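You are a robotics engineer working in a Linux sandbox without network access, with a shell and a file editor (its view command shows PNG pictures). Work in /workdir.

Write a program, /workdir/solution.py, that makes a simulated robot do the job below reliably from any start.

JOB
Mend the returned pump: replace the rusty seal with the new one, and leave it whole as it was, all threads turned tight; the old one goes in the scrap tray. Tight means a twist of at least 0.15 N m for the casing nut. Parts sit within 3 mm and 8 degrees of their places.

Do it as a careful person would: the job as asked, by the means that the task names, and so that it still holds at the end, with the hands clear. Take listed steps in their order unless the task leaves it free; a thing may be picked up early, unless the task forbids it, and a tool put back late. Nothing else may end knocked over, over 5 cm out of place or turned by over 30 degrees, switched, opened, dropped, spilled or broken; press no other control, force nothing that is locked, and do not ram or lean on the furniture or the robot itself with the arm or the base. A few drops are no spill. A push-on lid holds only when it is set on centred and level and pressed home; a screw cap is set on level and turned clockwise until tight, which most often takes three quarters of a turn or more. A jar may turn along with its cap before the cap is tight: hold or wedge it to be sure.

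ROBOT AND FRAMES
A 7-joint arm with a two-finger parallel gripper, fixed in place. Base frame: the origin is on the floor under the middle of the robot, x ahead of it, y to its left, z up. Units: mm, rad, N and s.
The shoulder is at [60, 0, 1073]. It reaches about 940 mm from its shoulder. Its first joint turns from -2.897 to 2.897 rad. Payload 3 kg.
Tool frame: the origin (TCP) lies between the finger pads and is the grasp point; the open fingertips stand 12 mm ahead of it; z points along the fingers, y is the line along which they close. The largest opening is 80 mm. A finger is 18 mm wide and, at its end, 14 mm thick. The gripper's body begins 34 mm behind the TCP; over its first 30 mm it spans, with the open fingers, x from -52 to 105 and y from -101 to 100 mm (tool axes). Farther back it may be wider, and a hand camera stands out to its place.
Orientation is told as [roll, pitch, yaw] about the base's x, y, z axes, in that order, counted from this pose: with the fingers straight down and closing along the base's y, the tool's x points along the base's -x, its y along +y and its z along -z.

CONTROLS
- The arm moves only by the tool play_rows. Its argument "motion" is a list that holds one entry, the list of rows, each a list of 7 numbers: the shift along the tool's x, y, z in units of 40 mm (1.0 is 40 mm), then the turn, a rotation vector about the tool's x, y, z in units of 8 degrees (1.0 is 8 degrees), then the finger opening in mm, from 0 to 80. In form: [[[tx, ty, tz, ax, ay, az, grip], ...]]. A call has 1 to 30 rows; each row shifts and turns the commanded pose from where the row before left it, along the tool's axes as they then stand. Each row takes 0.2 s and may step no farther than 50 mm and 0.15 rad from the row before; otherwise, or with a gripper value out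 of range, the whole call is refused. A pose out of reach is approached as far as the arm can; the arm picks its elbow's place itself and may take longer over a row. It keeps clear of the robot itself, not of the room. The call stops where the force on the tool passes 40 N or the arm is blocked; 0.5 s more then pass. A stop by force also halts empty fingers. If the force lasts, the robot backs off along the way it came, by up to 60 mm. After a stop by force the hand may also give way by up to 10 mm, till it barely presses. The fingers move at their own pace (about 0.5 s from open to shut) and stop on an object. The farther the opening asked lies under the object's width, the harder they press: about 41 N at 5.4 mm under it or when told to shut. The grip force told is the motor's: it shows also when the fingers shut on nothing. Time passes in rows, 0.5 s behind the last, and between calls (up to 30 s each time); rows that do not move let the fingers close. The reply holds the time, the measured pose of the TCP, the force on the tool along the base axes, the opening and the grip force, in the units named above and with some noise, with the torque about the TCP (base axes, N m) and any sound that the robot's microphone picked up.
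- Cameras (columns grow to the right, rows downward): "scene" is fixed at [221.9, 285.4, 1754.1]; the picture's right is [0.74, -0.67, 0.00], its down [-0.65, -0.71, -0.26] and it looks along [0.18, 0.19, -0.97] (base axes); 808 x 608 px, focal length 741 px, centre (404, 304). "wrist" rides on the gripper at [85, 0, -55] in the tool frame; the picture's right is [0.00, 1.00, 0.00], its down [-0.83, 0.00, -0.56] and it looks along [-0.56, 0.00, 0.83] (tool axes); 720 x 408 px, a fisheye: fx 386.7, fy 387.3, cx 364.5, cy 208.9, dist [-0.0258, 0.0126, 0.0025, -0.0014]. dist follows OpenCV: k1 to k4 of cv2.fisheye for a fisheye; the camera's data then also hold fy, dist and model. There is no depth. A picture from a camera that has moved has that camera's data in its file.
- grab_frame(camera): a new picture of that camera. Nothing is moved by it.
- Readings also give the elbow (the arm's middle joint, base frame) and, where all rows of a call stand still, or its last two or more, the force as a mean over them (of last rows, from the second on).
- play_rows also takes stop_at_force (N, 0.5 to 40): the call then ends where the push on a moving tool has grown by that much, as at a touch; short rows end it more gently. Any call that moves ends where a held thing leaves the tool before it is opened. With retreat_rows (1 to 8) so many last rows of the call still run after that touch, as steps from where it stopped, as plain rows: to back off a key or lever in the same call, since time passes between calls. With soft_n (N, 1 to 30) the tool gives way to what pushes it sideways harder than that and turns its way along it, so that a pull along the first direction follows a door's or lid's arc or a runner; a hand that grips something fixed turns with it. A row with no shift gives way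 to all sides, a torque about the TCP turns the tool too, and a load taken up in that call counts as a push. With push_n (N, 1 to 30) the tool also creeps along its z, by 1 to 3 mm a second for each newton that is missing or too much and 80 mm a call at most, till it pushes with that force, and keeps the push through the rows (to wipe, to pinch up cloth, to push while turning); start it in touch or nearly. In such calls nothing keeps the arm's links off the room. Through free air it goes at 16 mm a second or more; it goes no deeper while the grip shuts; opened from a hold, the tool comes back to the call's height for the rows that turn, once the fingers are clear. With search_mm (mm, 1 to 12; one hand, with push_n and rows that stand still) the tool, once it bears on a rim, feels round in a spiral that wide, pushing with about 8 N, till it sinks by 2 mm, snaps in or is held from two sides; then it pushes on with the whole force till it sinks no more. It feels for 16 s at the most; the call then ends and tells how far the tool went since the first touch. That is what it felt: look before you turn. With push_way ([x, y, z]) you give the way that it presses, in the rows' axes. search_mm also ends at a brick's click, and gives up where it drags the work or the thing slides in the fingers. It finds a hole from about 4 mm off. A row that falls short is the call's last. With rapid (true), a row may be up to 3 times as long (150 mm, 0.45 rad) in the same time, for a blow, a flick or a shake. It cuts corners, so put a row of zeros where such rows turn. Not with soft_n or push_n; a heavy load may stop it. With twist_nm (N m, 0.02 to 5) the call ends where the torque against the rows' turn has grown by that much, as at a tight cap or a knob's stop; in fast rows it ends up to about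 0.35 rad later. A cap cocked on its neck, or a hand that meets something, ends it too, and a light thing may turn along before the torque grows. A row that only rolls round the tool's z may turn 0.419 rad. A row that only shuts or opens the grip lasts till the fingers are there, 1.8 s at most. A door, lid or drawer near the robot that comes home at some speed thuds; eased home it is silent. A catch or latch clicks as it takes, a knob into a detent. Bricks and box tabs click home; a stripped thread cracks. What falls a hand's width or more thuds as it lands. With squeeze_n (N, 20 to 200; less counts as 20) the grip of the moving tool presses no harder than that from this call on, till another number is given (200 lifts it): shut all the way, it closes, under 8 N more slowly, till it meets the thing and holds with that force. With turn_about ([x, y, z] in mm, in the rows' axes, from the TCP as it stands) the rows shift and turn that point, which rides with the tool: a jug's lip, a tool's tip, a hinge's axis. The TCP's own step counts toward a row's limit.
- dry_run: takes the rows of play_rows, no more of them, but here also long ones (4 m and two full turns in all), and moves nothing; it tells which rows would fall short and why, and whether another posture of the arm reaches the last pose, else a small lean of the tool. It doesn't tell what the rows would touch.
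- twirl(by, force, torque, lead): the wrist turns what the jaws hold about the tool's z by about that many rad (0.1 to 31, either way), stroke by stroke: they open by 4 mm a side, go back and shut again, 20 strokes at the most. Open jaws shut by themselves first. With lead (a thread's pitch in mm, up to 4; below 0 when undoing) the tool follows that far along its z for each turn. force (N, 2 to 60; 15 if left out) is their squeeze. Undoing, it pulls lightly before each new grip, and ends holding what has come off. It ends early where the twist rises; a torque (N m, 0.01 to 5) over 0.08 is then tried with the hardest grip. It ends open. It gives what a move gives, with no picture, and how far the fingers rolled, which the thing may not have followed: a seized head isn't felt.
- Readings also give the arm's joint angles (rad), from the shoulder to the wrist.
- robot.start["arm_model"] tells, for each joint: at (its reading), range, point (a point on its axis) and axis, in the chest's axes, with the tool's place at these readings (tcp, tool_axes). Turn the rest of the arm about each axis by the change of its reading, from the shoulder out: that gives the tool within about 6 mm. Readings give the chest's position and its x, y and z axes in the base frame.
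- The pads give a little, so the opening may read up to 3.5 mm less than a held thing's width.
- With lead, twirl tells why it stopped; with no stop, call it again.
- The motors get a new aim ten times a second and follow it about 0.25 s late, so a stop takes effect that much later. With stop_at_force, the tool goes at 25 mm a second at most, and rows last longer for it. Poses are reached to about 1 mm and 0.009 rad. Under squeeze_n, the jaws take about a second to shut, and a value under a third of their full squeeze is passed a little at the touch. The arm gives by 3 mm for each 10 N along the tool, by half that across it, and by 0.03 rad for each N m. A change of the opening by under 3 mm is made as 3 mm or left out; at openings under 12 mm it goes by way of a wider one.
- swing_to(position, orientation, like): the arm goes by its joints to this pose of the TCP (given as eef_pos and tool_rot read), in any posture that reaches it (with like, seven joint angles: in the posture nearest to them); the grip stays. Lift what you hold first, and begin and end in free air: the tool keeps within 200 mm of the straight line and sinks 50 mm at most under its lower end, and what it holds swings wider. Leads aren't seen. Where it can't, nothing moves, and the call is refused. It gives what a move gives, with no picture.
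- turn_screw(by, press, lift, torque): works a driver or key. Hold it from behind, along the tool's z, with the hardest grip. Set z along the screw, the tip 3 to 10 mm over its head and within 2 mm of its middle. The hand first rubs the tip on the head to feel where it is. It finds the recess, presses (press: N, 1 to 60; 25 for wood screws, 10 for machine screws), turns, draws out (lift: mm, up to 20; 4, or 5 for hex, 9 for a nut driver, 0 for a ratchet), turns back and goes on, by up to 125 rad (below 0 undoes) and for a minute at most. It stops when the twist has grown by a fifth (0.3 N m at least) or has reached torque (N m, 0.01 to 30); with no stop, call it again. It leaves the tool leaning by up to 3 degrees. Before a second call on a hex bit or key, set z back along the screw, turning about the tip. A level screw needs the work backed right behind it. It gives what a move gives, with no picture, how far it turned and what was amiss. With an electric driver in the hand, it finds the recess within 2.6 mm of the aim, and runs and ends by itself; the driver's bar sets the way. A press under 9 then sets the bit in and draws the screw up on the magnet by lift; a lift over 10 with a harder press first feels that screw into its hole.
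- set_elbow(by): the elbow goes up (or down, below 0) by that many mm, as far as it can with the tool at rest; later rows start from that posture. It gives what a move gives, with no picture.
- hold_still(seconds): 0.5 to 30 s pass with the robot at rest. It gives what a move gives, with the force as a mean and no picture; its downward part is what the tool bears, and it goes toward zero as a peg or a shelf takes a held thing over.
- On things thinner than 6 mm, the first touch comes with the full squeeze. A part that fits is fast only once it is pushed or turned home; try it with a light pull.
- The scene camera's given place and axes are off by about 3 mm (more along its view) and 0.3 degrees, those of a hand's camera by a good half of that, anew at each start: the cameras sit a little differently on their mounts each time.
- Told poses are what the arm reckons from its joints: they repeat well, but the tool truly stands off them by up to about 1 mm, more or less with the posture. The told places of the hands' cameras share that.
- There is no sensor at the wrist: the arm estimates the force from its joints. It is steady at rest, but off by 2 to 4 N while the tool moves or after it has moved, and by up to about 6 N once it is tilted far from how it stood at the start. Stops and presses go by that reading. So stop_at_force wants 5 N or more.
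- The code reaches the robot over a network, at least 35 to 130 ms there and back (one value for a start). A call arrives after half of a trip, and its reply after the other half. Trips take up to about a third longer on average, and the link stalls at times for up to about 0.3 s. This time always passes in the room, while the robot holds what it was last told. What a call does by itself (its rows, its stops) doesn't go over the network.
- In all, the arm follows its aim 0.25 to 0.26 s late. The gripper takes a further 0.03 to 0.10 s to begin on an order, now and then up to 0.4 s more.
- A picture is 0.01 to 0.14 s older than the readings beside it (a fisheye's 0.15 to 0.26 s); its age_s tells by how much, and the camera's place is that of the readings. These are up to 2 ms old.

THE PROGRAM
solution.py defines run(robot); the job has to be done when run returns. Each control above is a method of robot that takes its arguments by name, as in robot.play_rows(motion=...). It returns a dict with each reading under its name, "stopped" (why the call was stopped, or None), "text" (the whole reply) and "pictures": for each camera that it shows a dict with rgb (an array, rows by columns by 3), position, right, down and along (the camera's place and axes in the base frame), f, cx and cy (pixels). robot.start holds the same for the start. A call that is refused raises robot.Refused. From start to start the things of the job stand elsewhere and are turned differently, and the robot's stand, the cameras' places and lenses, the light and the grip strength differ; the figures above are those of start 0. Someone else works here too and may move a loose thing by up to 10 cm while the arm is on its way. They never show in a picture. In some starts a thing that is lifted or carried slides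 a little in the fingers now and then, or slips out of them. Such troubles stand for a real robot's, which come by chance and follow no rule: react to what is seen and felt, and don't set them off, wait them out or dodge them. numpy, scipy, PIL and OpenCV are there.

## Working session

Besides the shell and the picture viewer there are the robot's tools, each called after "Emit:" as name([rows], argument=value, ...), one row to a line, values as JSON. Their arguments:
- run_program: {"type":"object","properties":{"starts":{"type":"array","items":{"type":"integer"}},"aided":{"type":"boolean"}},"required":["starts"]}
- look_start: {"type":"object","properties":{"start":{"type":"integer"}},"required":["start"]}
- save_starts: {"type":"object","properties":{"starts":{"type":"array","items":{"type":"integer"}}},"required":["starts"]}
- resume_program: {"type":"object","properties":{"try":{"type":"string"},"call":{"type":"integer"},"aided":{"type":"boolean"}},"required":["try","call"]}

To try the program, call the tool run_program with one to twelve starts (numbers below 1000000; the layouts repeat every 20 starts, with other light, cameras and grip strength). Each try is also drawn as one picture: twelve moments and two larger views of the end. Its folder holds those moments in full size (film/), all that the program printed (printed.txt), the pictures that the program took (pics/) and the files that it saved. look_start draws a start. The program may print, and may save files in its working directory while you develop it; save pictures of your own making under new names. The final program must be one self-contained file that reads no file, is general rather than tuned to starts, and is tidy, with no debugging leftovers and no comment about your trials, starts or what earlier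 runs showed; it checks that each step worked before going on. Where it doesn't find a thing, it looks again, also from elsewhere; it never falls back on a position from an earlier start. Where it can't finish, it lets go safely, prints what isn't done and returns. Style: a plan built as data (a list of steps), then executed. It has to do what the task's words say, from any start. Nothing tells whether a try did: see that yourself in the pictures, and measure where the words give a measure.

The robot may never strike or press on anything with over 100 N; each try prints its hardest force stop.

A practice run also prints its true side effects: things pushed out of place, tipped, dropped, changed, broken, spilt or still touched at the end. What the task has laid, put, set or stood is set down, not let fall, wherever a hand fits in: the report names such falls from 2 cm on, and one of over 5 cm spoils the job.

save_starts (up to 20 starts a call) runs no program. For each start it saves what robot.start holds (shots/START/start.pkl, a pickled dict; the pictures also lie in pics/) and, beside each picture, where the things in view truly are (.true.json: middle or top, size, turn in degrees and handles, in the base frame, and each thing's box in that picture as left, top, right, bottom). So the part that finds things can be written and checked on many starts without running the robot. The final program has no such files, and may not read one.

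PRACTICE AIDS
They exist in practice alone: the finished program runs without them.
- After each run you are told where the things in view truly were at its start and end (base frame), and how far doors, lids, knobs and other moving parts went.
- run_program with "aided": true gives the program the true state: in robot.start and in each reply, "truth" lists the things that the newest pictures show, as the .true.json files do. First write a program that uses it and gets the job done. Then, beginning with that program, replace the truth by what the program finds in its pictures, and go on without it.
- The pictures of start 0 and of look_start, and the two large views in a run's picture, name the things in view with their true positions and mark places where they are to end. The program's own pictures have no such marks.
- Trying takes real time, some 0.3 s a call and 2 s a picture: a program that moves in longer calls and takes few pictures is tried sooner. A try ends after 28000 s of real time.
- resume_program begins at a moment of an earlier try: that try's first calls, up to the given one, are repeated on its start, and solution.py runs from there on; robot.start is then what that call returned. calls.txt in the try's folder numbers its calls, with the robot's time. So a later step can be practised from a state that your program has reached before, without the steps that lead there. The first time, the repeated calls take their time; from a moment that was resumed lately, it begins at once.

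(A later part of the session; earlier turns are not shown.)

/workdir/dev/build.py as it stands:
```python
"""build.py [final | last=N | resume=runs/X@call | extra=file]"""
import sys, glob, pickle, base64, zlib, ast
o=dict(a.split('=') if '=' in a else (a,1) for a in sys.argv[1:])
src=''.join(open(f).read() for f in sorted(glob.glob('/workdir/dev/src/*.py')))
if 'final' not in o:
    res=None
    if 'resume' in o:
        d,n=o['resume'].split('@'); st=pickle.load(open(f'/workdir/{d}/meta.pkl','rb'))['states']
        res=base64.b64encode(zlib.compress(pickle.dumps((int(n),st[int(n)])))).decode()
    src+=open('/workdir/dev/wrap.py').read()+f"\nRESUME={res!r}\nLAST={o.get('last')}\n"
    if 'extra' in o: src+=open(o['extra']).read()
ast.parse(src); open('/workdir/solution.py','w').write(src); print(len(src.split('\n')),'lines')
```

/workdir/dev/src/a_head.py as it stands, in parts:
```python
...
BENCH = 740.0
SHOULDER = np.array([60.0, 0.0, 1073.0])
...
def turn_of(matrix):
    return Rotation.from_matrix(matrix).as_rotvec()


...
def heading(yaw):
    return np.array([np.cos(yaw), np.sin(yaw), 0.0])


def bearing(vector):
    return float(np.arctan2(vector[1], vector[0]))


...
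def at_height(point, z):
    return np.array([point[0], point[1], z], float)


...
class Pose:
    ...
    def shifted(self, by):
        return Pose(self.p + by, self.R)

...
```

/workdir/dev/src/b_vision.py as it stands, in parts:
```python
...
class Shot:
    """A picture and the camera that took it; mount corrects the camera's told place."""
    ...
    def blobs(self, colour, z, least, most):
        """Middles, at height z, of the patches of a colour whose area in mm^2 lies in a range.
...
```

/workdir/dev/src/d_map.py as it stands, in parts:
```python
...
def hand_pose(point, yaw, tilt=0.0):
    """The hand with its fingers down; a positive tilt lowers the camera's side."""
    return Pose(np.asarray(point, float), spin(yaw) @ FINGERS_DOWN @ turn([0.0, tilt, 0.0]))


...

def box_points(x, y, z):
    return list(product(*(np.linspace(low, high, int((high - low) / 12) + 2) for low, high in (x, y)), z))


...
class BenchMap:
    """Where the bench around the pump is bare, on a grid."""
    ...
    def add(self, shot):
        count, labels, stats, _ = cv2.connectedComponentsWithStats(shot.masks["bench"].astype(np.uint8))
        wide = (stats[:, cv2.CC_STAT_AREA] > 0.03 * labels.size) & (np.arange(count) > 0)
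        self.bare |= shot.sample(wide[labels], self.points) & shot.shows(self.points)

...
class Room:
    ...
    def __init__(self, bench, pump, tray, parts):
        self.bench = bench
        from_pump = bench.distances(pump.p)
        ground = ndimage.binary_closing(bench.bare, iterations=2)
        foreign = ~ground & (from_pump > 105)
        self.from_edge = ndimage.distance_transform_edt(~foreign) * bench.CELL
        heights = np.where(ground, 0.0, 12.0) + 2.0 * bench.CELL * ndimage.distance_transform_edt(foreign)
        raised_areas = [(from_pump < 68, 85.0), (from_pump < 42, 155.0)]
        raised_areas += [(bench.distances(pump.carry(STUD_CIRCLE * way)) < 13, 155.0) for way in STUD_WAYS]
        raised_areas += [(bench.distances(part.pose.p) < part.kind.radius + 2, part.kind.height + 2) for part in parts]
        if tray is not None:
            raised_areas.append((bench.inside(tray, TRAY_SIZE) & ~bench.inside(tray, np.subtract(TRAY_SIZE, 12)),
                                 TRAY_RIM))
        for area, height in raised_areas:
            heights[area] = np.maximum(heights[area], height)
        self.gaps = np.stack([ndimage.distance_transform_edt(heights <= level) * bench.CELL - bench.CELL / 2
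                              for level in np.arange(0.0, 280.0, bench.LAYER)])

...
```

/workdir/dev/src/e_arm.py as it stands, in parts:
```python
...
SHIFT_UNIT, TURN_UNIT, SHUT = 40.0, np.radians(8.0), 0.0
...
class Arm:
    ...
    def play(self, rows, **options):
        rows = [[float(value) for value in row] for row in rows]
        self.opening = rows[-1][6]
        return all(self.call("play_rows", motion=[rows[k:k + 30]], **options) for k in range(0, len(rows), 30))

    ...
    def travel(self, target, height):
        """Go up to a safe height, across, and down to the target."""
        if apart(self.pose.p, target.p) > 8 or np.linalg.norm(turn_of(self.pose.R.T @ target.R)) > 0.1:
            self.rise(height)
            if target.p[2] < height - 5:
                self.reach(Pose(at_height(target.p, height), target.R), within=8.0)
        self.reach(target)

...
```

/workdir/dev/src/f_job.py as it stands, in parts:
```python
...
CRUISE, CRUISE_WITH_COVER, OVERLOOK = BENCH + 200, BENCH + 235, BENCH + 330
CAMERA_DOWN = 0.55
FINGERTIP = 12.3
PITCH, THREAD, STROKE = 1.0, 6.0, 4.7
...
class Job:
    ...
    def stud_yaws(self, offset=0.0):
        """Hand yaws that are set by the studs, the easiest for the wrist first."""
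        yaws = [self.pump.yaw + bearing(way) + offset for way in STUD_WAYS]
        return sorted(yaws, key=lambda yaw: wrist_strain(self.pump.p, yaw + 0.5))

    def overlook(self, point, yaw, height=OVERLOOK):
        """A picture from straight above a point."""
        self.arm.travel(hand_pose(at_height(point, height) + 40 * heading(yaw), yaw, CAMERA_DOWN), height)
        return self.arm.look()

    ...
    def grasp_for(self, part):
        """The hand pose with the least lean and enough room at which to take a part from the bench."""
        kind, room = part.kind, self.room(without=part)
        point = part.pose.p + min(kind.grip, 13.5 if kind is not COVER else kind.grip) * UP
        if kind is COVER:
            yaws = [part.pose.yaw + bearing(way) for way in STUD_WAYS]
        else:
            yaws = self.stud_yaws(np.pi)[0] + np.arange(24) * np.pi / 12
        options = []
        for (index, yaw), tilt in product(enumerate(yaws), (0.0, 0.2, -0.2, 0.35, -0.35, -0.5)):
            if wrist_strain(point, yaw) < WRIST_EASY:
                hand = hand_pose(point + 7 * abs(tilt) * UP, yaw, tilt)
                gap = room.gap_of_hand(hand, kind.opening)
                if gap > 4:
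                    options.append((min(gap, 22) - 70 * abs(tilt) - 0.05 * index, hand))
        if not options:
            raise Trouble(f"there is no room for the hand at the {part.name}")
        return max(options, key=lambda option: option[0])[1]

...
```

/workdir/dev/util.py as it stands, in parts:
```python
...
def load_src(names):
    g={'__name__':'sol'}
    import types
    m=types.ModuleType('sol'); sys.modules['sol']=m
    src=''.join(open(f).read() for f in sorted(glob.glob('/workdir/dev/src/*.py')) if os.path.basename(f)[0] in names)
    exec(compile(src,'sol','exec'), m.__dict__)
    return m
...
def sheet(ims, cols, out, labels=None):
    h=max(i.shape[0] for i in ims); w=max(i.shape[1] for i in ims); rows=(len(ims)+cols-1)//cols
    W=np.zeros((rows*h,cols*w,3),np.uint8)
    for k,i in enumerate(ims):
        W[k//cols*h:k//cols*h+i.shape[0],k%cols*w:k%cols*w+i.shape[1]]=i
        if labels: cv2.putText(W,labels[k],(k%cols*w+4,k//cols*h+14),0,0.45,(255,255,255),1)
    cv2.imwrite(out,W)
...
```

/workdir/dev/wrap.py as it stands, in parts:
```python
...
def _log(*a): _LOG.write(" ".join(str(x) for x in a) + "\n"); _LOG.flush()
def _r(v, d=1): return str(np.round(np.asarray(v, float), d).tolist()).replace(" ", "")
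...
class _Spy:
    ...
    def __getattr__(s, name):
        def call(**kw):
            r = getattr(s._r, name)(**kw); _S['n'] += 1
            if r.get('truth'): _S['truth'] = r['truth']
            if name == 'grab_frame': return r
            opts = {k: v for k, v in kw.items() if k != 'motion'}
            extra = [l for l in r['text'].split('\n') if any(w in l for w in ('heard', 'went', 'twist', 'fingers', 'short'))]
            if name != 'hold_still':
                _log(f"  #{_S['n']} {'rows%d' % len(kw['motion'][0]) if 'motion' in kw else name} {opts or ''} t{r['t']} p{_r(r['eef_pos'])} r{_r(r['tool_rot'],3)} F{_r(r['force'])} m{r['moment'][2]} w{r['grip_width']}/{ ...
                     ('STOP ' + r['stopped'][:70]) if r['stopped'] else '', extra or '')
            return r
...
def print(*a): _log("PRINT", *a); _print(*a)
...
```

```bash
cd /workdir && cut -c1-230 runs/021_start15/log.txt | head -150
```

```text
STEP ('survey',) call 0 real 0
  #1 rows8  t3.2 p[554.4,421.7,1069.9] r[-0.002,0.548,0.703] F[-0.8,-1.4,-0.1] m-0.06 w79.9/0.1 q[0.81,-0.28,-0.06]  
  #4 rows11  t7.5 p[481.0,450.7,1070.7] r[0.0,0.557,-0.693] F[0.0,-1.5,0.4] m-0.32 w79.9/0.0 q[1.04,-0.43,1.09]  
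  #7 rows11  t12.4 p[466.7,353.8,1069.2] r[-0.01,0.548,0.701] F[-1.1,-1.4,-2.2] m-0.18 w79.9/0.0 q[0.99,-0.33,-0.06]  
  #10 rows13  t17.0 p[565.6,338.9,1069.6] r[0.003,0.548,2.311] F[-1.1,0.9,-2.9] m-0.02 w79.9/0.1 q[0.92,-0.2,-1.32]  
  #13 rows12  t21.6 p[523.4,395.3,949.9] r[-0.002,0.0,-2.676] F[0.1,-1.7,0.6] m-0.18 w79.9/0.1 q[0.73,-0.03,-2.91]  
  #16 rows11  t25.9 p[475.0,359.6,965.9] r[-0.006,0.002,2.21] F[1.8,-0.9,-2.0] m-0.14 w79.9/0.1 q[0.84,-0.13,-1.51]  
  #19 rows3  t28.4 p[572.3,431.5,964.3] r[0.009,-0.004,2.202] F[-0.4,-1.8,-2.4] m0.02 w79.9/0.0 q[0.84,-0.17,-1.56]  
  #22 rows12  t32.8 p[523.9,395.2,950.5] r[0.0,0.0,0.705] F[0.5,0.5,-0.8] m-0.05 w79.9/0.1 q[1.08,-0.4,-0.11]  
  #25 rows12  t37.1 p[523.6,395.6,950.6] r[0.004,-0.002,-0.796] F[-0.3,0.0,-2.8] m-0.07 w79.9/0.1 q[1.29,-0.62,1.31]  
  FIT survey pics[15, 18, 21, 24, 27, 3, 6, 9, 12] p[523.32,395.99,740.5] d[-0.2,-0.25,0.5] yaw44.99 tilt0.0 met0.63 [0.8804,0.9342,-1.0529,-0.0019,-0.0007,0.0019]
  #28 rows1  t40.5 p[523.6,395.6,950.6] r[0.004,-0.002,-0.792] F[-0.3,0.3,-2.9] m-0.17 w37.2/0.1 q[1.29,-0.62,1.31]  
  #29 rows25  t46.2 p[617.4,309.4,939.0] r[0.003,-0.503,2.355] F[-0.9,-1.0,0.1] m-0.26 w37.2/0.0 q[0.39,-0.0,-2.21]  
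  #30 rows3  t47.4 p[618.8,310.4,811.5] r[-0.002,-0.501,2.353] F[-0.2,-2.2,0.0] m-0.43 w37.2/0.1 q[0.39,0.01,-2.31]  
  FIT examine pics[32] p[592.23,338.14,740.48] d[0.33,-0.07,-0.02] yaw0.00 tilt0.0 met0.01 
 <examine new seal lost [597.5,330.51,740.5] tilt0.0 | new seal:[640,377,747]/y-10/t0 returned pump:[523,396,818]/y-45/t0
  #33 rows6  t50.6 p[617.5,310.8,1070.0] r[0.002,-0.497,2.351] F[-0.7,-2.5,-1.5] m-0.38 w37.2/0.0 q[0.38,-0.01,-2.09]  
  #34 rows16  t54.5 p[435.2,550.4,1069.6] r[0.002,0.494,0.79] F[1.1,-3.8,-2.9] m-0.24 w37.2/0.0 q[0.96,-0.07,0.17]  ['out of reach, approached as far as the arm can: row 16 (row 16: the arm is stretched; short by 16.0 mm and 0.105
  #35 rows1  t55.4 p[435.4,549.9,1069.6] r[0.003,0.494,0.792] F[0.3,-4.3,-2.5] m-0.27 w37.2/0.1 q[0.96,-0.07,0.17]  ['out of reach, approached as far as the arm can: row 1 (row 1: the arm is stretched; short by 15.0 mm and 0.087 r
  #36 rows1  t56.2 p[433.8,549.5,1068.6] r[0.002,0.503,0.782] F[-0.9,-4.3,-1.6] m-0.24 w37.2/0.1 q[0.96,-0.07,0.18]  ['out of reach, approached as far as the arm can: row 1 (row 1: the arm is stretched; short by 15.0 mm and 0.087 
PRINT survey: the hand did not get to its place
  #37 rows1  t57.3 p[433.6,549.6,1068.8] r[0.002,0.503,0.782] F[-1.2,-3.2,-1.5] m-0.21 w49.3/0.1 q[0.96,-0.07,0.18]  
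  #38 rows4  t59.0 p[555.0,421.6,1070.1] r[-0.001,0.544,0.707] F[1.4,0.3,-4.3] m-0.1 w49.3/0.2 q[0.76,-0.13,-0.03]  
  #41 rows11  t63.1 p[480.4,452.2,1070.0] r[-0.009,0.553,-0.696] F[0.9,-2.9,-0.9] m-0.35 w49.3/0.0 q[0.89,-0.25,1.13]  
  #44 rows11  t67.3 p[467.5,354.4,1070.5] r[0.0,0.543,0.707] F[1.1,-0.5,-3.4] m-0.04 w49.3/0.1 q[0.82,-0.12,-0.02]  
  #47 rows13  t71.9 p[565.6,339.1,1069.3] r[0.005,0.55,2.309] F[-0.8,-0.8,-5.2] m0.16 w49.3/0.0 q[0.79,-0.06,-1.31]  
  #50 rows12  t76.4 p[523.0,395.6,949.9] r[0.002,-0.002,-2.67] F[0.9,-1.3,-0.3] m-0.1 w49.3/0.1 q[0.59,0.12,-2.87]  
  #53 rows11  t80.6 p[475.7,360.6,965.5] r[-0.002,0.0,2.202] F[1.6,-1.0,-2.1] m-0.18 w49.3/0.0 q[0.7,0.02,-1.48]  
  #56 rows3  t83.1 p[572.1,431.1,965.0] r[0.003,0.0,2.204] F[-0.4,-1.4,-2.0] m-0.02 w49.3/0.2 q[0.71,-0.01,-1.51]  
  #59 rows12  t87.4 p[523.0,395.5,949.4] r[0.002,0.002,0.705] F[-1.1,-0.4,-1.8] m-0.17 w49.3/0.2 q[0.89,-0.2,-0.06]  
  #62 rows12  t91.8 p[523.3,395.6,950.3] r[0.003,0.002,-0.798] F[-0.3,0.2,-1.3] m-0.19 w49.3/0.1 q[1.1,-0.42,1.38]  
  FIT survey pics[52, 55, 58, 61, 64, 40, 43, 46, 49] p[523.22,396.01,740.12] d[-0.15,0.03,0.12] yaw45.01 tilt0.0 met0.62 [0.6365,0.622,-0.6348,-0.0008,-0.0023,0.0014]
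  #65 rows1  t95.1 p[523.4,395.5,950.4] r[0.004,0.002,-0.794] F[-0.4,0.3,-1.3] m-0.19 w37.2/0.1 q[1.1,-0.42,1.38]  
  #66 rows30  t101.7 p[648.2,377.2,941.2] r[0.005,-0.192,3.018] F[-0.3,-1.1,-1.8] m-0.23 w37.2/0.1 q[0.4,0.19,-2.46]  
  #67 rows1  t102.6 p[652.5,376.8,941.1] r[0.007,-0.201,3.14] F[-1.9,-0.5,-0.3] m-0.15 w37.2/0.1 q[0.39,0.21,-2.56]  
  #68 rows3  t103.8 p[652.5,376.4,813.5] r[-0.002,-0.197,3.142] F[-0.9,-1.6,-0.4] m-0.15 w37.2/0.0 q[0.42,0.17,-2.59]  
  FIT examine pics[70] p[639.91,376.6,740.22] d[0.22,0.35,0.11] yaw0.00 tilt0.0 met0.79 
 <examine new seal bench [639.91,376.6,740.22] tilt0.0 | new seal:[640,377,747]/y-10/t0 returned pump:[523,396,818]/y-45/t0
STEP ('unscrew', 'nut 1') call 70 real 52
  #71 rows1  t106.2 p[652.1,376.1,813.0] r[-0.002,-0.197,3.142] F[-1.1,-1.0,-0.7] m-0.12 w33.3/0.0 q[0.42,0.17,-2.59]  
  #72 rows3  t107.5 p[651.8,375.7,939.9] r[-0.001,-0.195,3.14] F[0.1,-1.9,-4.7] m-0.15 w33.3/0.1 q[0.39,0.2,-2.57]  
  #73 rows30  t114.1 p[527.4,395.4,940.5] r[-0.002,-0.005,-0.668] F[-0.5,-0.1,-0.7] m-0.2 w33.3/0.2 q[1.09,-0.41,1.25]  
  #74 rows1  t115.0 p[523.2,396.8,940.3] r[-0.004,0.002,-0.794] F[0.4,-0.8,-1.4] m-0.2 w33.3/0.1 q[1.11,-0.43,1.37]  
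  FIT measure_pump pics[76] p[523.55,396.06,740.12] d[0.33,0.05,0.0] yaw45.06 tilt0.0 met0.66 
  #77 rows2  t117.4 p[557.3,429.6,940.3] r[0.002,0.002,-0.791] F[-0.7,-2.6,-3.2] m-0.03 w33.3/0.0 q[1.06,-0.4,1.36]  
  #78 rows1  t118.2 p[557.3,429.3,940.6] r[0.003,0.003,-0.937] F[-1.3,-0.9,-2.0] m-0.14 w33.3/0.0 q[1.11,-0.46,1.48]  
  #79 rows3 {'stop_at_force': 10} t120.0 p[557.5,429.9,911.9] r[0.004,0.001,-0.934] F[-0.5,-2.2,-0.9] m-0.06 w33.3/0.2 q[1.1,-0.44,1.46]  
  #80 rows2 {'stop_at_force': 10} t121.2 p[558.0,430.1,898.3] r[-0.006,0.0,-0.943] F[0.0,-1.3,-1.8] m0.06 w33.3/0.0 q[1.09,-0.43,1.47]  
  #81 rows1 {'stop_at_force': 10} t122.2 p[557.1,431.0,889.8] r[-0.002,-0.009,-0.934] F[0.7,0.4,-0.5] m-0.11 w33.3/0.0 q[1.09,-0.42,1.46]  
  #82 rows27  t128.8 p[557.1,430.3,890.0] r[0.004,0.005,-0.936] F[-0.8,-1.6,-1.0] m-0.17 w32.6/0.1 q[1.09,-0.42,1.45]  
  #83 rows27  t135.4 p[557.9,430.1,891.6] r[0.003,0.005,-0.934] F[0.0,-1.6,-4.4] m-0.22 w33.3/0.1 q[1.09,-0.42,1.45]  
  #84 rows27  t141.8 p[557.8,429.5,892.1] r[-0.004,0.0,-0.939] F[0.2,-2.3,-2.2] m-0.2 w32.9/0.1 q[1.07,-0.4,1.47]  
  #85 rows27  t148.1 p[557.0,430.0,892.6] r[0.003,0.001,-0.944] F[0.3,-1.6,-3.8] m-0.12 w33.0/0.1 q[1.08,-0.41,1.47]  
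  #86 rows27  t154.6 p[557.4,430.4,894.1] r[-0.002,-0.005,-0.939] F[-0.1,-0.3,-2.6] m-0.05 w32.9/0.0 q[1.09,-0.42,1.47]  
  #87 rows27  t161.0 p[557.5,429.6,893.6] r[0.004,-0.001,-0.942] F[-0.2,-0.8,-0.2] m-0.03 w32.9/0.0 q[1.07,-0.4,1.48]  
  #88 rows27  t167.5 p[557.9,430.1,895.3] r[-0.005,0.002,-0.941] F[0.5,-0.3,-3.0] m-0.17 w33.0/0.1 q[1.09,-0.42,1.46]  
  #89 rows27  t173.9 p[556.9,430.1,895.4] r[0.003,-0.003,-0.937] F[-1.1,-1.2,-1.5] m0.01 w32.8/0.1 q[1.08,-0.41,1.47]  
  #90 rows1  t174.8 p[557.4,429.7,896.2] r[-0.005,0.002,-0.934] F[0.5,-1.6,-0.9] m-0.15 w32.8/0.1 q[1.07,-0.4,1.47]  
  #91 rows1  t175.8 p[557.7,429.6,896.4] r[-0.003,0.0,-0.934] F[0.4,-2.0,-0.9] m-0.15 w20.7/23.1 q[1.07,-0.41,1.47]  
  #92 rows12  t178.9 p[556.9,429.9,896.6] r[-0.005,-0.003,-2.513] F[-7.2,-2.9,0.3] m-0.12 w20.7/22.9 q[0.36,0.4,-2.89]  
  #93 rows1  t179.7 p[557.0,429.9,899.0] r[-0.007,-0.005,-2.515] F[-6.0,-1.7,-1.9] m-0.23 w20.7/22.3 q[0.36,0.4,-2.89]  
  #94 rows1  t180.6 p[557.0,429.9,899.0] r[-0.007,-0.005,-2.515] F[-6.0,-1.7,-1.7] m-0.24 w20.7/22.9 q[0.36,0.4,-2.89]  
 <take nut 1 hand [0.57,0.29,14.48] tilt0.3 | casing nut:[558,430,891]/y170/t0 casing nut:[477,409,883]/y-45/t0 casing nut:[536,350,883]/y-45/t0 returned pump:[523,396,818]/y-45/t0
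  #95 rows5  t182.2 p[558.4,429.7,915.7] r[-0.005,-0.001,-2.52] F[-1.0,1.2,-4.6] m-0.16 w20.7/22.8 q[0.35,0.41,-2.89]  
STEP ('park', 'nut 1') call 95 real 144
  #96 rows1  t183.2 p[557.7,429.9,939.0] r[-0.005,-0.003,-2.522] F[-0.5,-0.8,-3.2] m-0.11 w20.7/23.1 q[0.34,0.42,-2.9]  
  #97 rows15  t186.9 p[548.7,252.9,941.0] r[0.002,0.0,1.939] F[-1.4,-2.8,-3.0] m-0.07 w20.7/22.7 q[0.32,0.16,-1.43]  
  #98 rows4  t188.5 p[547.8,253.5,794.1] r[-0.014,-0.003,1.93] F[-1.3,-2.5,-1.3] m-0.1 w20.7/23.3 q[0.38,0.09,-1.38]  
  #99 rows3 {'stop_at_force': 10} t190.3 p[547.6,251.6,764.4] r[-0.005,0.002,1.93] F[1.3,-0.1,-1.0] m-0.01 w20.7/23.0 q[0.39,0.08,-1.37]  
  #100 rows7 {'stop_at_force': 6} t192.7 p[547.1,252.7,754.6] r[-0.002,-0.007,1.93] F[-1.1,-0.3,-1.5] m-0.12 w20.7/22.9 q[0.38,0.08,-1.38] STOP stopped in row 7: the force on the tool changed by as much as was aske 
  #101 rows1  t193.8 p[547.1,252.7,754.6] r[-0.002,-0.007,1.93] F[-0.7,-0.1,-2.0] m-0.1 w32.8/0.0 q[0.38,0.08,-1.38]  
 <release nut 1 bench [547.03,252.17,740.11] tilt0.3 | casing nut:[547,252,747]/y64/t0 casing nut:[477,409,883]/y-45/t0 casing nut:[536,350,883]/y-45/t0 returned pump:[523,396,818]/y-45/t0
  #102 rows1  t194.8 p[547.5,252.8,788.7] r[-0.002,-0.007,1.928] F[-1.6,-0.8,-2.8] m-0.21 w32.8/0.0 q[0.36,0.1,-1.38]  
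PRINT The pump has its new seal and is closed tight.
END 102 real 151 new seal:[640,377,747]/y-10/t0 casing cover:[531,404,862]/y-45/t0 casing nut:[547,252,747]/y64/t0 casing nut:[477,409,883]/y-45/t0 casing nut:[536,350,883]/y-45/t0 returned pump:[523,396,818]/y-45/t0 scrap tray:[7
```

```bash
cd /workdir && head -12 runs/021_start17/calls.txt && cat >> dev/util.py <<'EOF'
def run_shots(S, run, pick=None):
    """shots of a run, keyed by harness call number"""
    meta=pickle.load(open(f'/workdir/runs/{run}/meta.pkl','rb'))
    files=[f for f in sorted(glob.glob(f'/workdir/runs/{run}/pics/*.png'), key=lambda f:int(os.path.basename(f).split('_')[0])) if not os.path.basename(f).startswith('000')]
    files=files[len(files)-len(meta['shots']):] if len(files)>=len(meta['shots']) else files
    out={}
    for d,f in zip(meta['shots'],files):
        if pick is not None and d['n'] not in pick: continue
        pic=dict(d['meta'],rgb=cv2.imread(f)[...,::-1].copy())
        s=S.Shot(pic,d['mount'],S.Pose(d['p'],d['R']),d['grip']) if d['camera']=='wrist' else S.Shot(pic)
        s.d=d; s.file=f; s.n=d['n']; s.truth=d['truth']; out[d['n']]=s
    return out, meta
EOF
cat > dev/t6.py <<'EOF'
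from util import *
S=load_src('abcde')
sh,meta=run_shots(S,'021_start17',range(0,62))
ims=[]
for n,s in sh.items():
    b=s.blobs('blue',750,40,900)
    print(n,s.file[-14:],np.round(b).tolist())
    if n in (7,10,13,16):
        im=s.picture['rgb'][...,::-1].copy(); ims.append(im)
bm=S.BenchMap(np.array([452,396,740.]))
for n in (7,10,13,16): bm.add(sh[n])
im=(bm.bare.T[::-1]*255).astype(np.uint8); im=cv2.resize(im,(408,408),interpolation=cv2.INTER_NEAREST); ims.append(cv2.cvtColor(im,cv2.COLOR_GRAY2BGR))
sheet(ims,2,'/workdir/dev/o.png')
EOF
cd dev && python3 t6.py
```

```text
1 1.0 s play_rows
2 3.9 s play_rows
3 5.0 s hold_still
4 5.0 s grab_frame
5 7.8 s play_rows
6 8.9 s hold_still
7 8.9 s grab_frame
8 11.7 s play_rows
9 12.8 s hold_still
10 12.8 s grab_frame
11 15.6 s play_rows
12 16.6 s hold_still
4 /004_wrist.png [[310.0, 443.0, 750.0]]
7 /008_wrist.png [[312.0, 441.0, 750.0]]
10 /012_wrist.png [[311.0, 439.0, 750.0]]
13 /015_wrist.png [[313.0, 441.0, 750.0]]
16 /019_wrist.png [[311.0, 444.0, 750.0]]
19 /023_wrist.png [[307.0, 443.0, 750.0]]
22 /026_wrist.png [[310.0, 445.0, 750.0]]
25 /030_wrist.png [[305.0, 454.0, 750.0]]
28 /034_wrist.png [[312.0, 442.0, 750.0]]
31 /037_wrist.png []
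35 /042_wrist.png [[312.0, 440.0, 750.0]]
37 /045_scene.png []
40 /048_wrist.png [[312.0, 442.0, 750.0]]
42 /051_scene.png []
45 /054_wrist.png [[309.0, 442.0, 750.0]]
47 /057_scene.png [[309.0, 441.0, 750.0]]
50 /060_wrist.png []
52 /063_scene.png [[309.0, 441.0, 750.0]]
55 /066_wrist.png [[311.0, 442.0, 750.0]]
57 /069_scene.png []
60 /072_wrist.png [[312.0, 440.0, 750.0]]
```

View /workdir/dev/o.png

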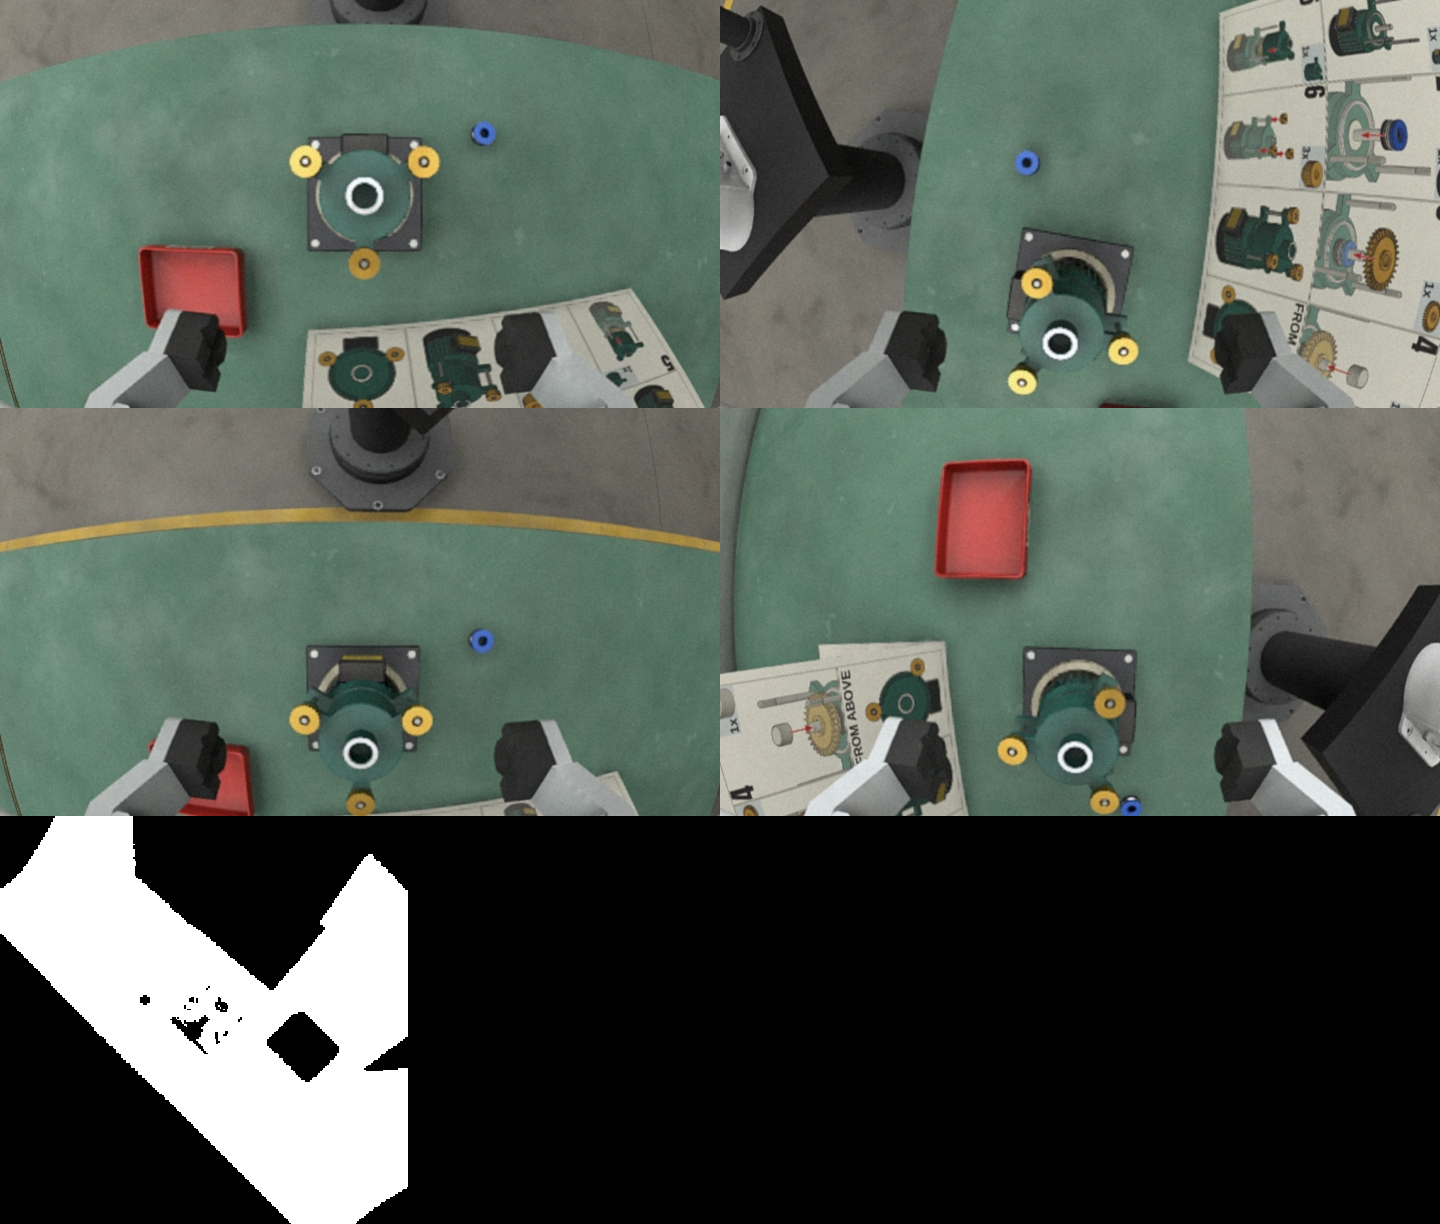

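```bash
cd /workdir && python3 - <<'EOF'
import re
def sub(f,a,b,n=1):
    s=open(f).read(); assert a in s,(f,a); open(f,'w').write(s.replace(a,b,n))
D='dev/src/d_map.py'; F='dev/src/f_job.py'
sub(D,"""        ground = ndimage.binary_closing(bench.bare, iterations=2)
        foreign = ~ground & (from_pump > 105)
""","""        patches, _ = ndimage.label(~ndimage.binary_closing(bench.bare, iterations=2))
        ground = (patches == 0) | (np.bincount(patches.ravel())[patches] * bench.CELL ** 2 < 1200)
        foreign = ~ground & (from_pump > 105)
""")
sub(D,"""def box_points(""","""def within_reach(hand):
    return np.linalg.norm(hand.p - 210 * hand.axis - SHOULDER) < 755


def viewing(point, yaw, height):
    \"\"\"A hand pose at a height from which the camera looks at a point as steeply as the arm's reach allows.\"\"\"
    for tilt in (0.55, 0.35, 0.15, 0.0, -0.2):
        frame = hand_pose(point, yaw, tilt).R
        eye, sight = frame @ (85.0, 0.0, -55.0), frame @ (-0.56, 0.0, 0.83)
        hand = Pose(point - eye + sight * (height + eye[2] - point[2]) / sight[2], frame)
        if within_reach(hand):
            break
    while not within_reach(hand):
        hand = hand.shifted(-10 * heading(bearing(hand.p - SHOULDER)))
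    return hand


def box_points(""")
sub(F,"""        \"\"\"A picture from straight above a point.\"\"\"
        self.arm.travel(hand_pose(at_height(point, height) + 40 * heading(yaw), yaw, CAMERA_DOWN), height)
""","""        self.arm.travel(viewing(at_height(point, BENCH), yaw, height), height)
""")
sub(F,"CAMERA_DOWN = 0.55\n","")
sub(F,"""                if gap > 4:
""","""                if gap > 4 and within_reach(hand):
""")
sub('dev/wrap.py',"""q{_r(np.array(r['joint angles'])[[0,2,6]],2)}\"""","""q{_r(np.array(r['joint angles'])[[0,2,6]],2)} e{r['elbow'][2]:.0f}\"""")
EOF
cat > dev/x1.py <<'EOF'
def experiment(job):
    arm=job.arm
    yaw=job.stud_yaws(np.pi)[0]
    tgt=hand_pose(at_height(job.pump.p,960),yaw)
    arm.travel(tgt,CRUISE)
    def rel(v=(0,0,0),w=(0,0,0),n=1,tag=''):
        R=tgt.R; p0=arm.pose
        arm.play([[*(R.T@np.array(v,float)/40/n),*(R.T@np.array(w,float)/TURN_UNIT/n),arm.opening]]*n)
        p=arm.pose; _log(f"X {tag} cmd{_r(v,2)}{_r(w,3)} got{_r(p.p-p0.p,2)}{_r(turn_of(p.R@p0.R.T),3)} q{_r(arm.state['joint angles'],3)}")
    for k in range(3): rel((0,0,-10)); rel((0,0,10))
    for k in range(3): rel((0,0,-5))
    for k in range(6): rel((0.3,0,0))
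    for k in range(6): rel((-0.3,0,0))
    for k in range(4): rel((0,0.5,0))
    for k in range(4): rel((0,-0.5,0))
    for k in range(4): rel(w=(0.004,0,0))
    for k in range(4): rel(w=(-0.004,0,0))
    for k in range(3): rel()
    for k in range(4): rel((0,0,-2))
    for k in range(3): rel((0,0,-6),n=3)
    for k in range(3): rel((0,0,12),n=6)
EOF
python3 dev/build.py resume=runs/021_start15@70 extra=dev/x1.py; grep -n "" runs/021_start15/calls.txt | sed -n 68,76p
```

```text
1268 lines
68:68 103.8 s play_rows
69:69 105.0 s hold_still
70:70 105.3 s grab_frame
71:71 106.2 s play_rows
72:72 107.5 s play_rows
73:73 114.1 s play_rows
74:74 115.0 s play_rows
75:75 116.1 s hold_still
76:76 116.2 s grab_frame
```

Emit:
resume_program(try="021_start15", call=70)

```text
start 15: the program ran to its end; ended at 157 s after 52 calls; force stops 0; side effects: none; picture: runs/022_start15/film.png
truly, at the start (base frame, mm): new seal middle [597.0, 331.0, 747.0], turned -11.0 degrees; casing cover middle [531.0, 404.0, 862.0], turned -45.0 degrees; casing nut middle [557.0, 430.0, 883.0], turned -45.0 degrees; casing nut middle [477.0, 409.0, 883.0], turned -45.0 degrees; casing nut middle [536.0, 350.0, 883.0], turned -45.0 degrees; scrap top [742.0, 333.0, 744.0], turned -45.0 degrees; returned pump middle [523.0, 396.0, 818.0], turned -45.0 degrees
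truly, at the end (base frame, mm): new seal middle [640.0, 377.0, 747.0], turned -10.0 degrees; casing cover middle [531.0, 404.0, 862.0], turned -45.0 degrees; casing nut middle [557.0, 430.0, 883.0], turned -45.0 degrees; casing nut middle [477.0, 409.0, 883.0], turned -45.0 degrees; casing nut middle [536.0, 350.0, 883.0], turned -45.0 degrees; scrap top [742.0, 333.0, 744.0], turned -45.0 degrees; returned pump middle [523.0, 396.0, 818.0], turned -45.0 degrees; scrap tray middle [742.0, 333.0, 754.0], turned -45.0 degrees; seal change leaflet middle [801.0, 646.0, 873.0], turned -48.0 degrees
```

```bash
cd /workdir && grep "^X" runs/022_start15/log.txt | cut -c1-170; grep -v "^X" runs/022_start15/log.txt | head -4 | cut -c1-170
```

```text
X  cmd[0.0,0.0,-10.0][0.0,0.0,0.0] got[0.0,0.2,-10.4][0.0,0.002,0.003] q[0.653,0.321,0.056,1.965,-0.019,0.852,-1.115]
X  cmd[0.0,0.0,10.0][0.0,0.0,0.0] got[0.1,0.2,10.3][0.0,0.0,0.0] q[0.651,0.305,0.058,1.96,-0.019,0.873,-1.117]
X  cmd[0.0,0.0,-10.0][0.0,0.0,0.0] got[-0.5,0.2,-10.4][0.0,0.0,0.0] q[0.693,0.319,0.014,1.967,-0.002,0.852,-1.127]
X  cmd[0.0,0.0,10.0][0.0,0.0,0.0] got[0.0,-0.2,10.4][0.0,0.0,0.0] q[0.691,0.305,0.016,1.962,-0.003,0.873,-1.127]
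X  cmd[0.0,0.0,-10.0][0.0,0.0,0.0] got[0.1,0.3,-10.0][0.0,0.0,0.0] q[0.691,0.319,0.017,1.967,-0.003,0.852,-1.126]
X  cmd[0.0,0.0,10.0][0.0,0.0,0.0] got[-0.1,0.0,10.6][0.001,-0.002,-0.0] q[0.689,0.304,0.019,1.96,-0.003,0.873,-1.126]
X  cmd[0.0,0.0,-5.0][0.0,0.0,0.0] got[-0.2,-0.2,-5.7][-0.001,0.002,0.0] q[0.688,0.312,0.019,1.963,-0.005,0.862,-1.126]
X  cmd[0.0,0.0,-5.0][0.0,0.0,0.0] got[0.4,0.3,-4.5][0.0,0.0,0.0] q[0.688,0.319,0.021,1.967,-0.005,0.852,-1.126]
X  cmd[0.0,0.0,-5.0][0.0,0.0,0.0] got[-0.2,0.1,-5.1][0.0,0.0,0.0] q[0.688,0.328,0.021,1.969,-0.005,0.841,-1.126]
X  cmd[0.3,0.0,0.0][0.0,0.0,0.0] got[1.0,-1.1,-0.1][0.0,0.0,0.0] q[0.686,0.328,0.021,1.969,-0.005,0.841,-1.127]
X  cmd[0.3,0.0,0.0][0.0,0.0,0.0] got[-0.1,0.1,-0.1][0.0,0.0,0.0] q[0.686,0.328,0.021,1.969,-0.005,0.841,-1.127]
X  cmd[0.3,0.0,0.0][0.0,0.0,0.0] got[0.0,0.0,0.1][0.0,0.0,0.0] q[0.686,0.328,0.021,1.969,-0.005,0.841,-1.127]
X  cmd[0.3,0.0,0.0][0.0,0.0,0.0] got[0.0,0.0,0.0][0.0,0.0,0.0] q[0.686,0.328,0.021,1.969,-0.005,0.841,-1.127]
X  cmd[0.3,0.0,0.0][0.0,0.0,0.0] got[1.3,0.3,-0.1][0.0,0.0,0.0] q[0.686,0.332,0.021,1.963,-0.005,0.843,-1.127]
X  cmd[0.3,0.0,0.0][0.0,0.0,0.0] got[-0.1,0.1,0.1][0.0,0.0,0.0] q[0.686,0.332,0.021,1.963,-0.005,0.843,-1.127]
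X  cmd[-0.3,0.0,0.0][0.0,0.0,0.0] got[0.0,0.0,0.0][0.0,0.0,0.0] q[0.686,0.332,0.021,1.963,-0.005,0.843,-1.127]
X  cmd[-0.3,0.0,0.0][0.0,0.0,0.0] got[0.0,0.0,0.0][0.0,0.0,0.0] q[0.686,0.332,0.021,1.963,-0.005,0.843,-1.127]
X  cmd[-0.3,0.0,0.0][0.0,0.0,0.0] got[-1.3,0.0,0.3][0.0,0.0,0.0] q[0.686,0.328,0.021,1.969,-0.005,0.841,-1.126]
X  cmd[-0.3,0.0,0.0][0.0,0.0,0.0] got[0.1,-0.1,-0.1][0.0,0.0,0.0] q[0.686,0.328,0.021,1.969,-0.005,0.841,-1.127]
X  cmd[-0.3,0.0,0.0][0.0,0.0,0.0] got[0.0,0.0,0.0][0.0,0.0,0.0] q[0.686,0.328,0.021,1.969,-0.005,0.841,-1.127]
X  cmd[-0.3,0.0,0.0][0.0,0.0,0.0] got[-1.0,0.5,-0.1][0.0,0.0,0.0] q[0.688,0.328,0.021,1.969,-0.005,0.841,-1.124]
X  cmd[0.0,0.5,0.0][0.0,0.0,0.0] got[0.1,-0.1,0.0][0.0,0.0,0.0] q[0.688,0.328,0.021,1.969,-0.005,0.841,-1.124]
X  cmd[0.0,0.5,0.0][0.0,0.0,0.0] got[0.0,0.0,0.0][0.0,0.0,0.0] q[0.688,0.328,0.021,1.969,-0.005,0.841,-1.124]
X  cmd[0.0,0.5,0.0][0.0,0.0,0.0] got[0.0,1.7,0.0][0.0,0.0,0.0] q[0.688,0.33,0.023,1.965,-0.005,0.843,-1.122]
X  cmd[0.0,0.5,0.0][0.0,0.0,0.0] got[0.1,-0.1,0.0][0.0,0.0,0.0] q[0.688,0.33,0.023,1.965,-0.005,0.843,-1.122]
X  cmd[0.0,-0.5,0.0][0.0,0.0,0.0] got[0.0,0.0,0.0][0.0,0.0,0.0] q[0.688,0.33,0.023,1.965,-0.005,0.843,-1.122]
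X  cmd[0.0,-0.5,0.0][0.0,0.0,0.0] got[0.2,-0.7,-0.1][0.0,0.0,0.0] q[0.688,0.328,0.023,1.967,-0.005,0.841,-1.124]
X  cmd[0.0,-0.5,0.0][0.0,0.0,0.0] got[0.3,-0.6,-0.1][0.0,0.0,0.0] q[0.686,0.33,0.021,1.967,-0.005,0.843,-1.126]
X  cmd[0.0,-0.5,0.0][0.0,0.0,0.0] got[-0.6,-0.8,0.1][0.0,0.0,0.0] q[0.686,0.326,0.021,1.97,-0.005,0.841,-1.126]
X  cmd[0.0,0.0,0.0][0.004,0.0,0.0] got[0.0,0.1,-0.1][0.0,0.0,0.0] q[0.686,0.326,0.021,1.97,-0.005,0.841,-1.126]
X  cmd[0.0,0.0,0.0][0.004,0.0,0.0] got[0.2,-0.1,0.0][0.004,0.006,0.0] q[0.681,0.328,0.024,1.969,0.005,0.843,-1.134]
X  cmd[0.0,0.0,0.0][0.004,0.0,0.0] got[-0.1,-0.1,0.1][0.008,-0.005,-0.0] q[0.681,0.325,0.026,1.977,0.007,0.831,-1.136]
X  cmd[0.0,0.0,0.0][0.004,0.0,0.0] got[0.0,0.0,-0.1][0.0,0.0,0.0] q[0.681,0.325,0.026,1.977,0.007,0.831,-1.136]
X  cmd[0.0,0.0,0.0][-0.004,0.0,0.0] got[0.0,0.0,0.0][0.0,0.0,0.0] q[0.681,0.325,0.026,1.977,0.007,0.831,-1.136]
X  cmd[0.0,0.0,0.0][-0.004,0.0,0.0] got[0.0,0.0,0.0][0.0,0.0,0.0] q[0.681,0.325,0.026,1.977,0.007,0.831,-1.136]
X  cmd[0.0,0.0,0.0][-0.004,0.0,0.0] got[0.0,0.1,0.0][-0.007,0.005,0.0] q[0.681,0.328,0.024,1.969,0.003,0.843,-1.134]
X  cmd[0.0,0.0,0.0][-0.004,0.0,0.0] got[-0.1,0.1,0.0][-0.006,-0.007,-0.0] q[0.686,0.326,0.023,1.97,-0.005,0.841,-1.126]
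X  cmd[0.0,0.0,0.0][0.0,0.0,0.0] got[0.0,0.0,0.0][0.0,0.0,0.0] q[0.686,0.326,0.023,1.97,-0.005,0.841,-1.126]
X  cmd[0.0,0.0,0.0][0.0,0.0,0.0] got[0.0,0.0,0.0][0.0,0.0,0.0] q[0.686,0.326,0.023,1.97,-0.005,0.841,-1.126]
X  cmd[0.0,0.0,0.0][0.0,0.0,0.0] got[0.0,0.0,0.0][0.0,0.0,0.0] q[0.686,0.326,0.023,1.97,-0.005,0.841,-1.126]
X  cmd[0.0,0.0,-2.0][0.0,0.0,0.0] got[0.0,0.0,-2.1][0.0,0.0,0.0] q[0.686,0.33,0.023,1.972,-0.007,0.836,-1.126]
X  cmd[0.0,0.0,-2.0][0.0,0.0,0.0] got[0.1,-0.2,-2.5][0.0,0.0,0.0] q[0.684,0.333,0.023,1.974,-0.007,0.833,-1.126]
X  cmd[0.0,0.0,-2.0][0.0,0.0,0.0] got[0.0,0.2,-2.0][0.0,0.0,0.0] q[0.684,0.337,0.023,1.974,-0.007,0.827,-1.124]
X  cmd[0.0,0.0,-2.0][0.0,0.0,0.0] got[0.2,0.0,-1.2][0.0,0.0,0.0] q[0.684,0.339,0.023,1.974,-0.007,0.826,-1.124]
X  cmd[0.0,0.0,-6.0][0.0,0.0,0.0] got[0.2,0.3,-6.2][0.0,0.0,0.0] q[0.684,0.349,0.024,1.977,-0.007,0.812,-1.124]
X  cmd[0.0,0.0,-6.0][0.0,0.0,0.0] got[-0.2,0.1,-6.2][0.0,0.0,0.0] q[0.682,0.36,0.024,1.979,-0.009,0.799,-1.124]
X  cmd[0.0,0.0,-6.0][0.0,0.0,0.0] got[0.3,-0.1,-5.9][0.0,0.0,0.0] q[0.682,0.37,0.024,1.981,-0.009,0.787,-1.124]
X  cmd[0.0,0.0,12.0][0.0,0.0,0.0] got[-0.2,0.1,11.8][0.0,0.0,0.0] q[0.681,0.349,0.028,1.977,-0.009,0.812,-1.124]
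X  cmd[0.0,0.0,12.0][0.0,0.0,0.0] got[-0.2,-0.3,12.4][0.0,0.0,0.0] q[0.679,0.33,0.03,1.972,-0.009,0.836,-1.122]
X  cmd[0.0,0.0,12.0][0.0,0.0,0.0] got[-0.3,-0.1,11.9][0.0,0.0,0.0] q[0.677,0.312,0.031,1.965,-0.009,0.862,-1.124]
  #71 rows3  t106.6 p[651.3,375.6,939.5] r[0.0,-0.197,3.14] F[0.0,-3.1,-4.0] m-0.27 w37.2/0.0 q[0.39,0.2,-2.57] e1257  
  #72 rows11  t109.4 p[524.1,396.1,960.7] r[-0.004,-0.003,1.833] F[0.4,-1.9,-1.8] m-0.07 w37.2/0.0 q[0.65,0.05,-1.11] e1350  
  #73 rows1  t110.3 p[524.1,396.3,950.3] r[-0.002,-0.004,1.836] F[0.0,-1.0,-0.8] m-0.12 w37.2/0.0 q[0.65,0.06,-1.12] e1347  
  #74 rows1  t111.1 p[524.2,396.5,960.6] r[-0.002,-0.004,1.836] F[-0.7,0.5,-2.0] m-0.2 w37.2/0.0 q[0.65,0.06,-1.12] e1350  
```

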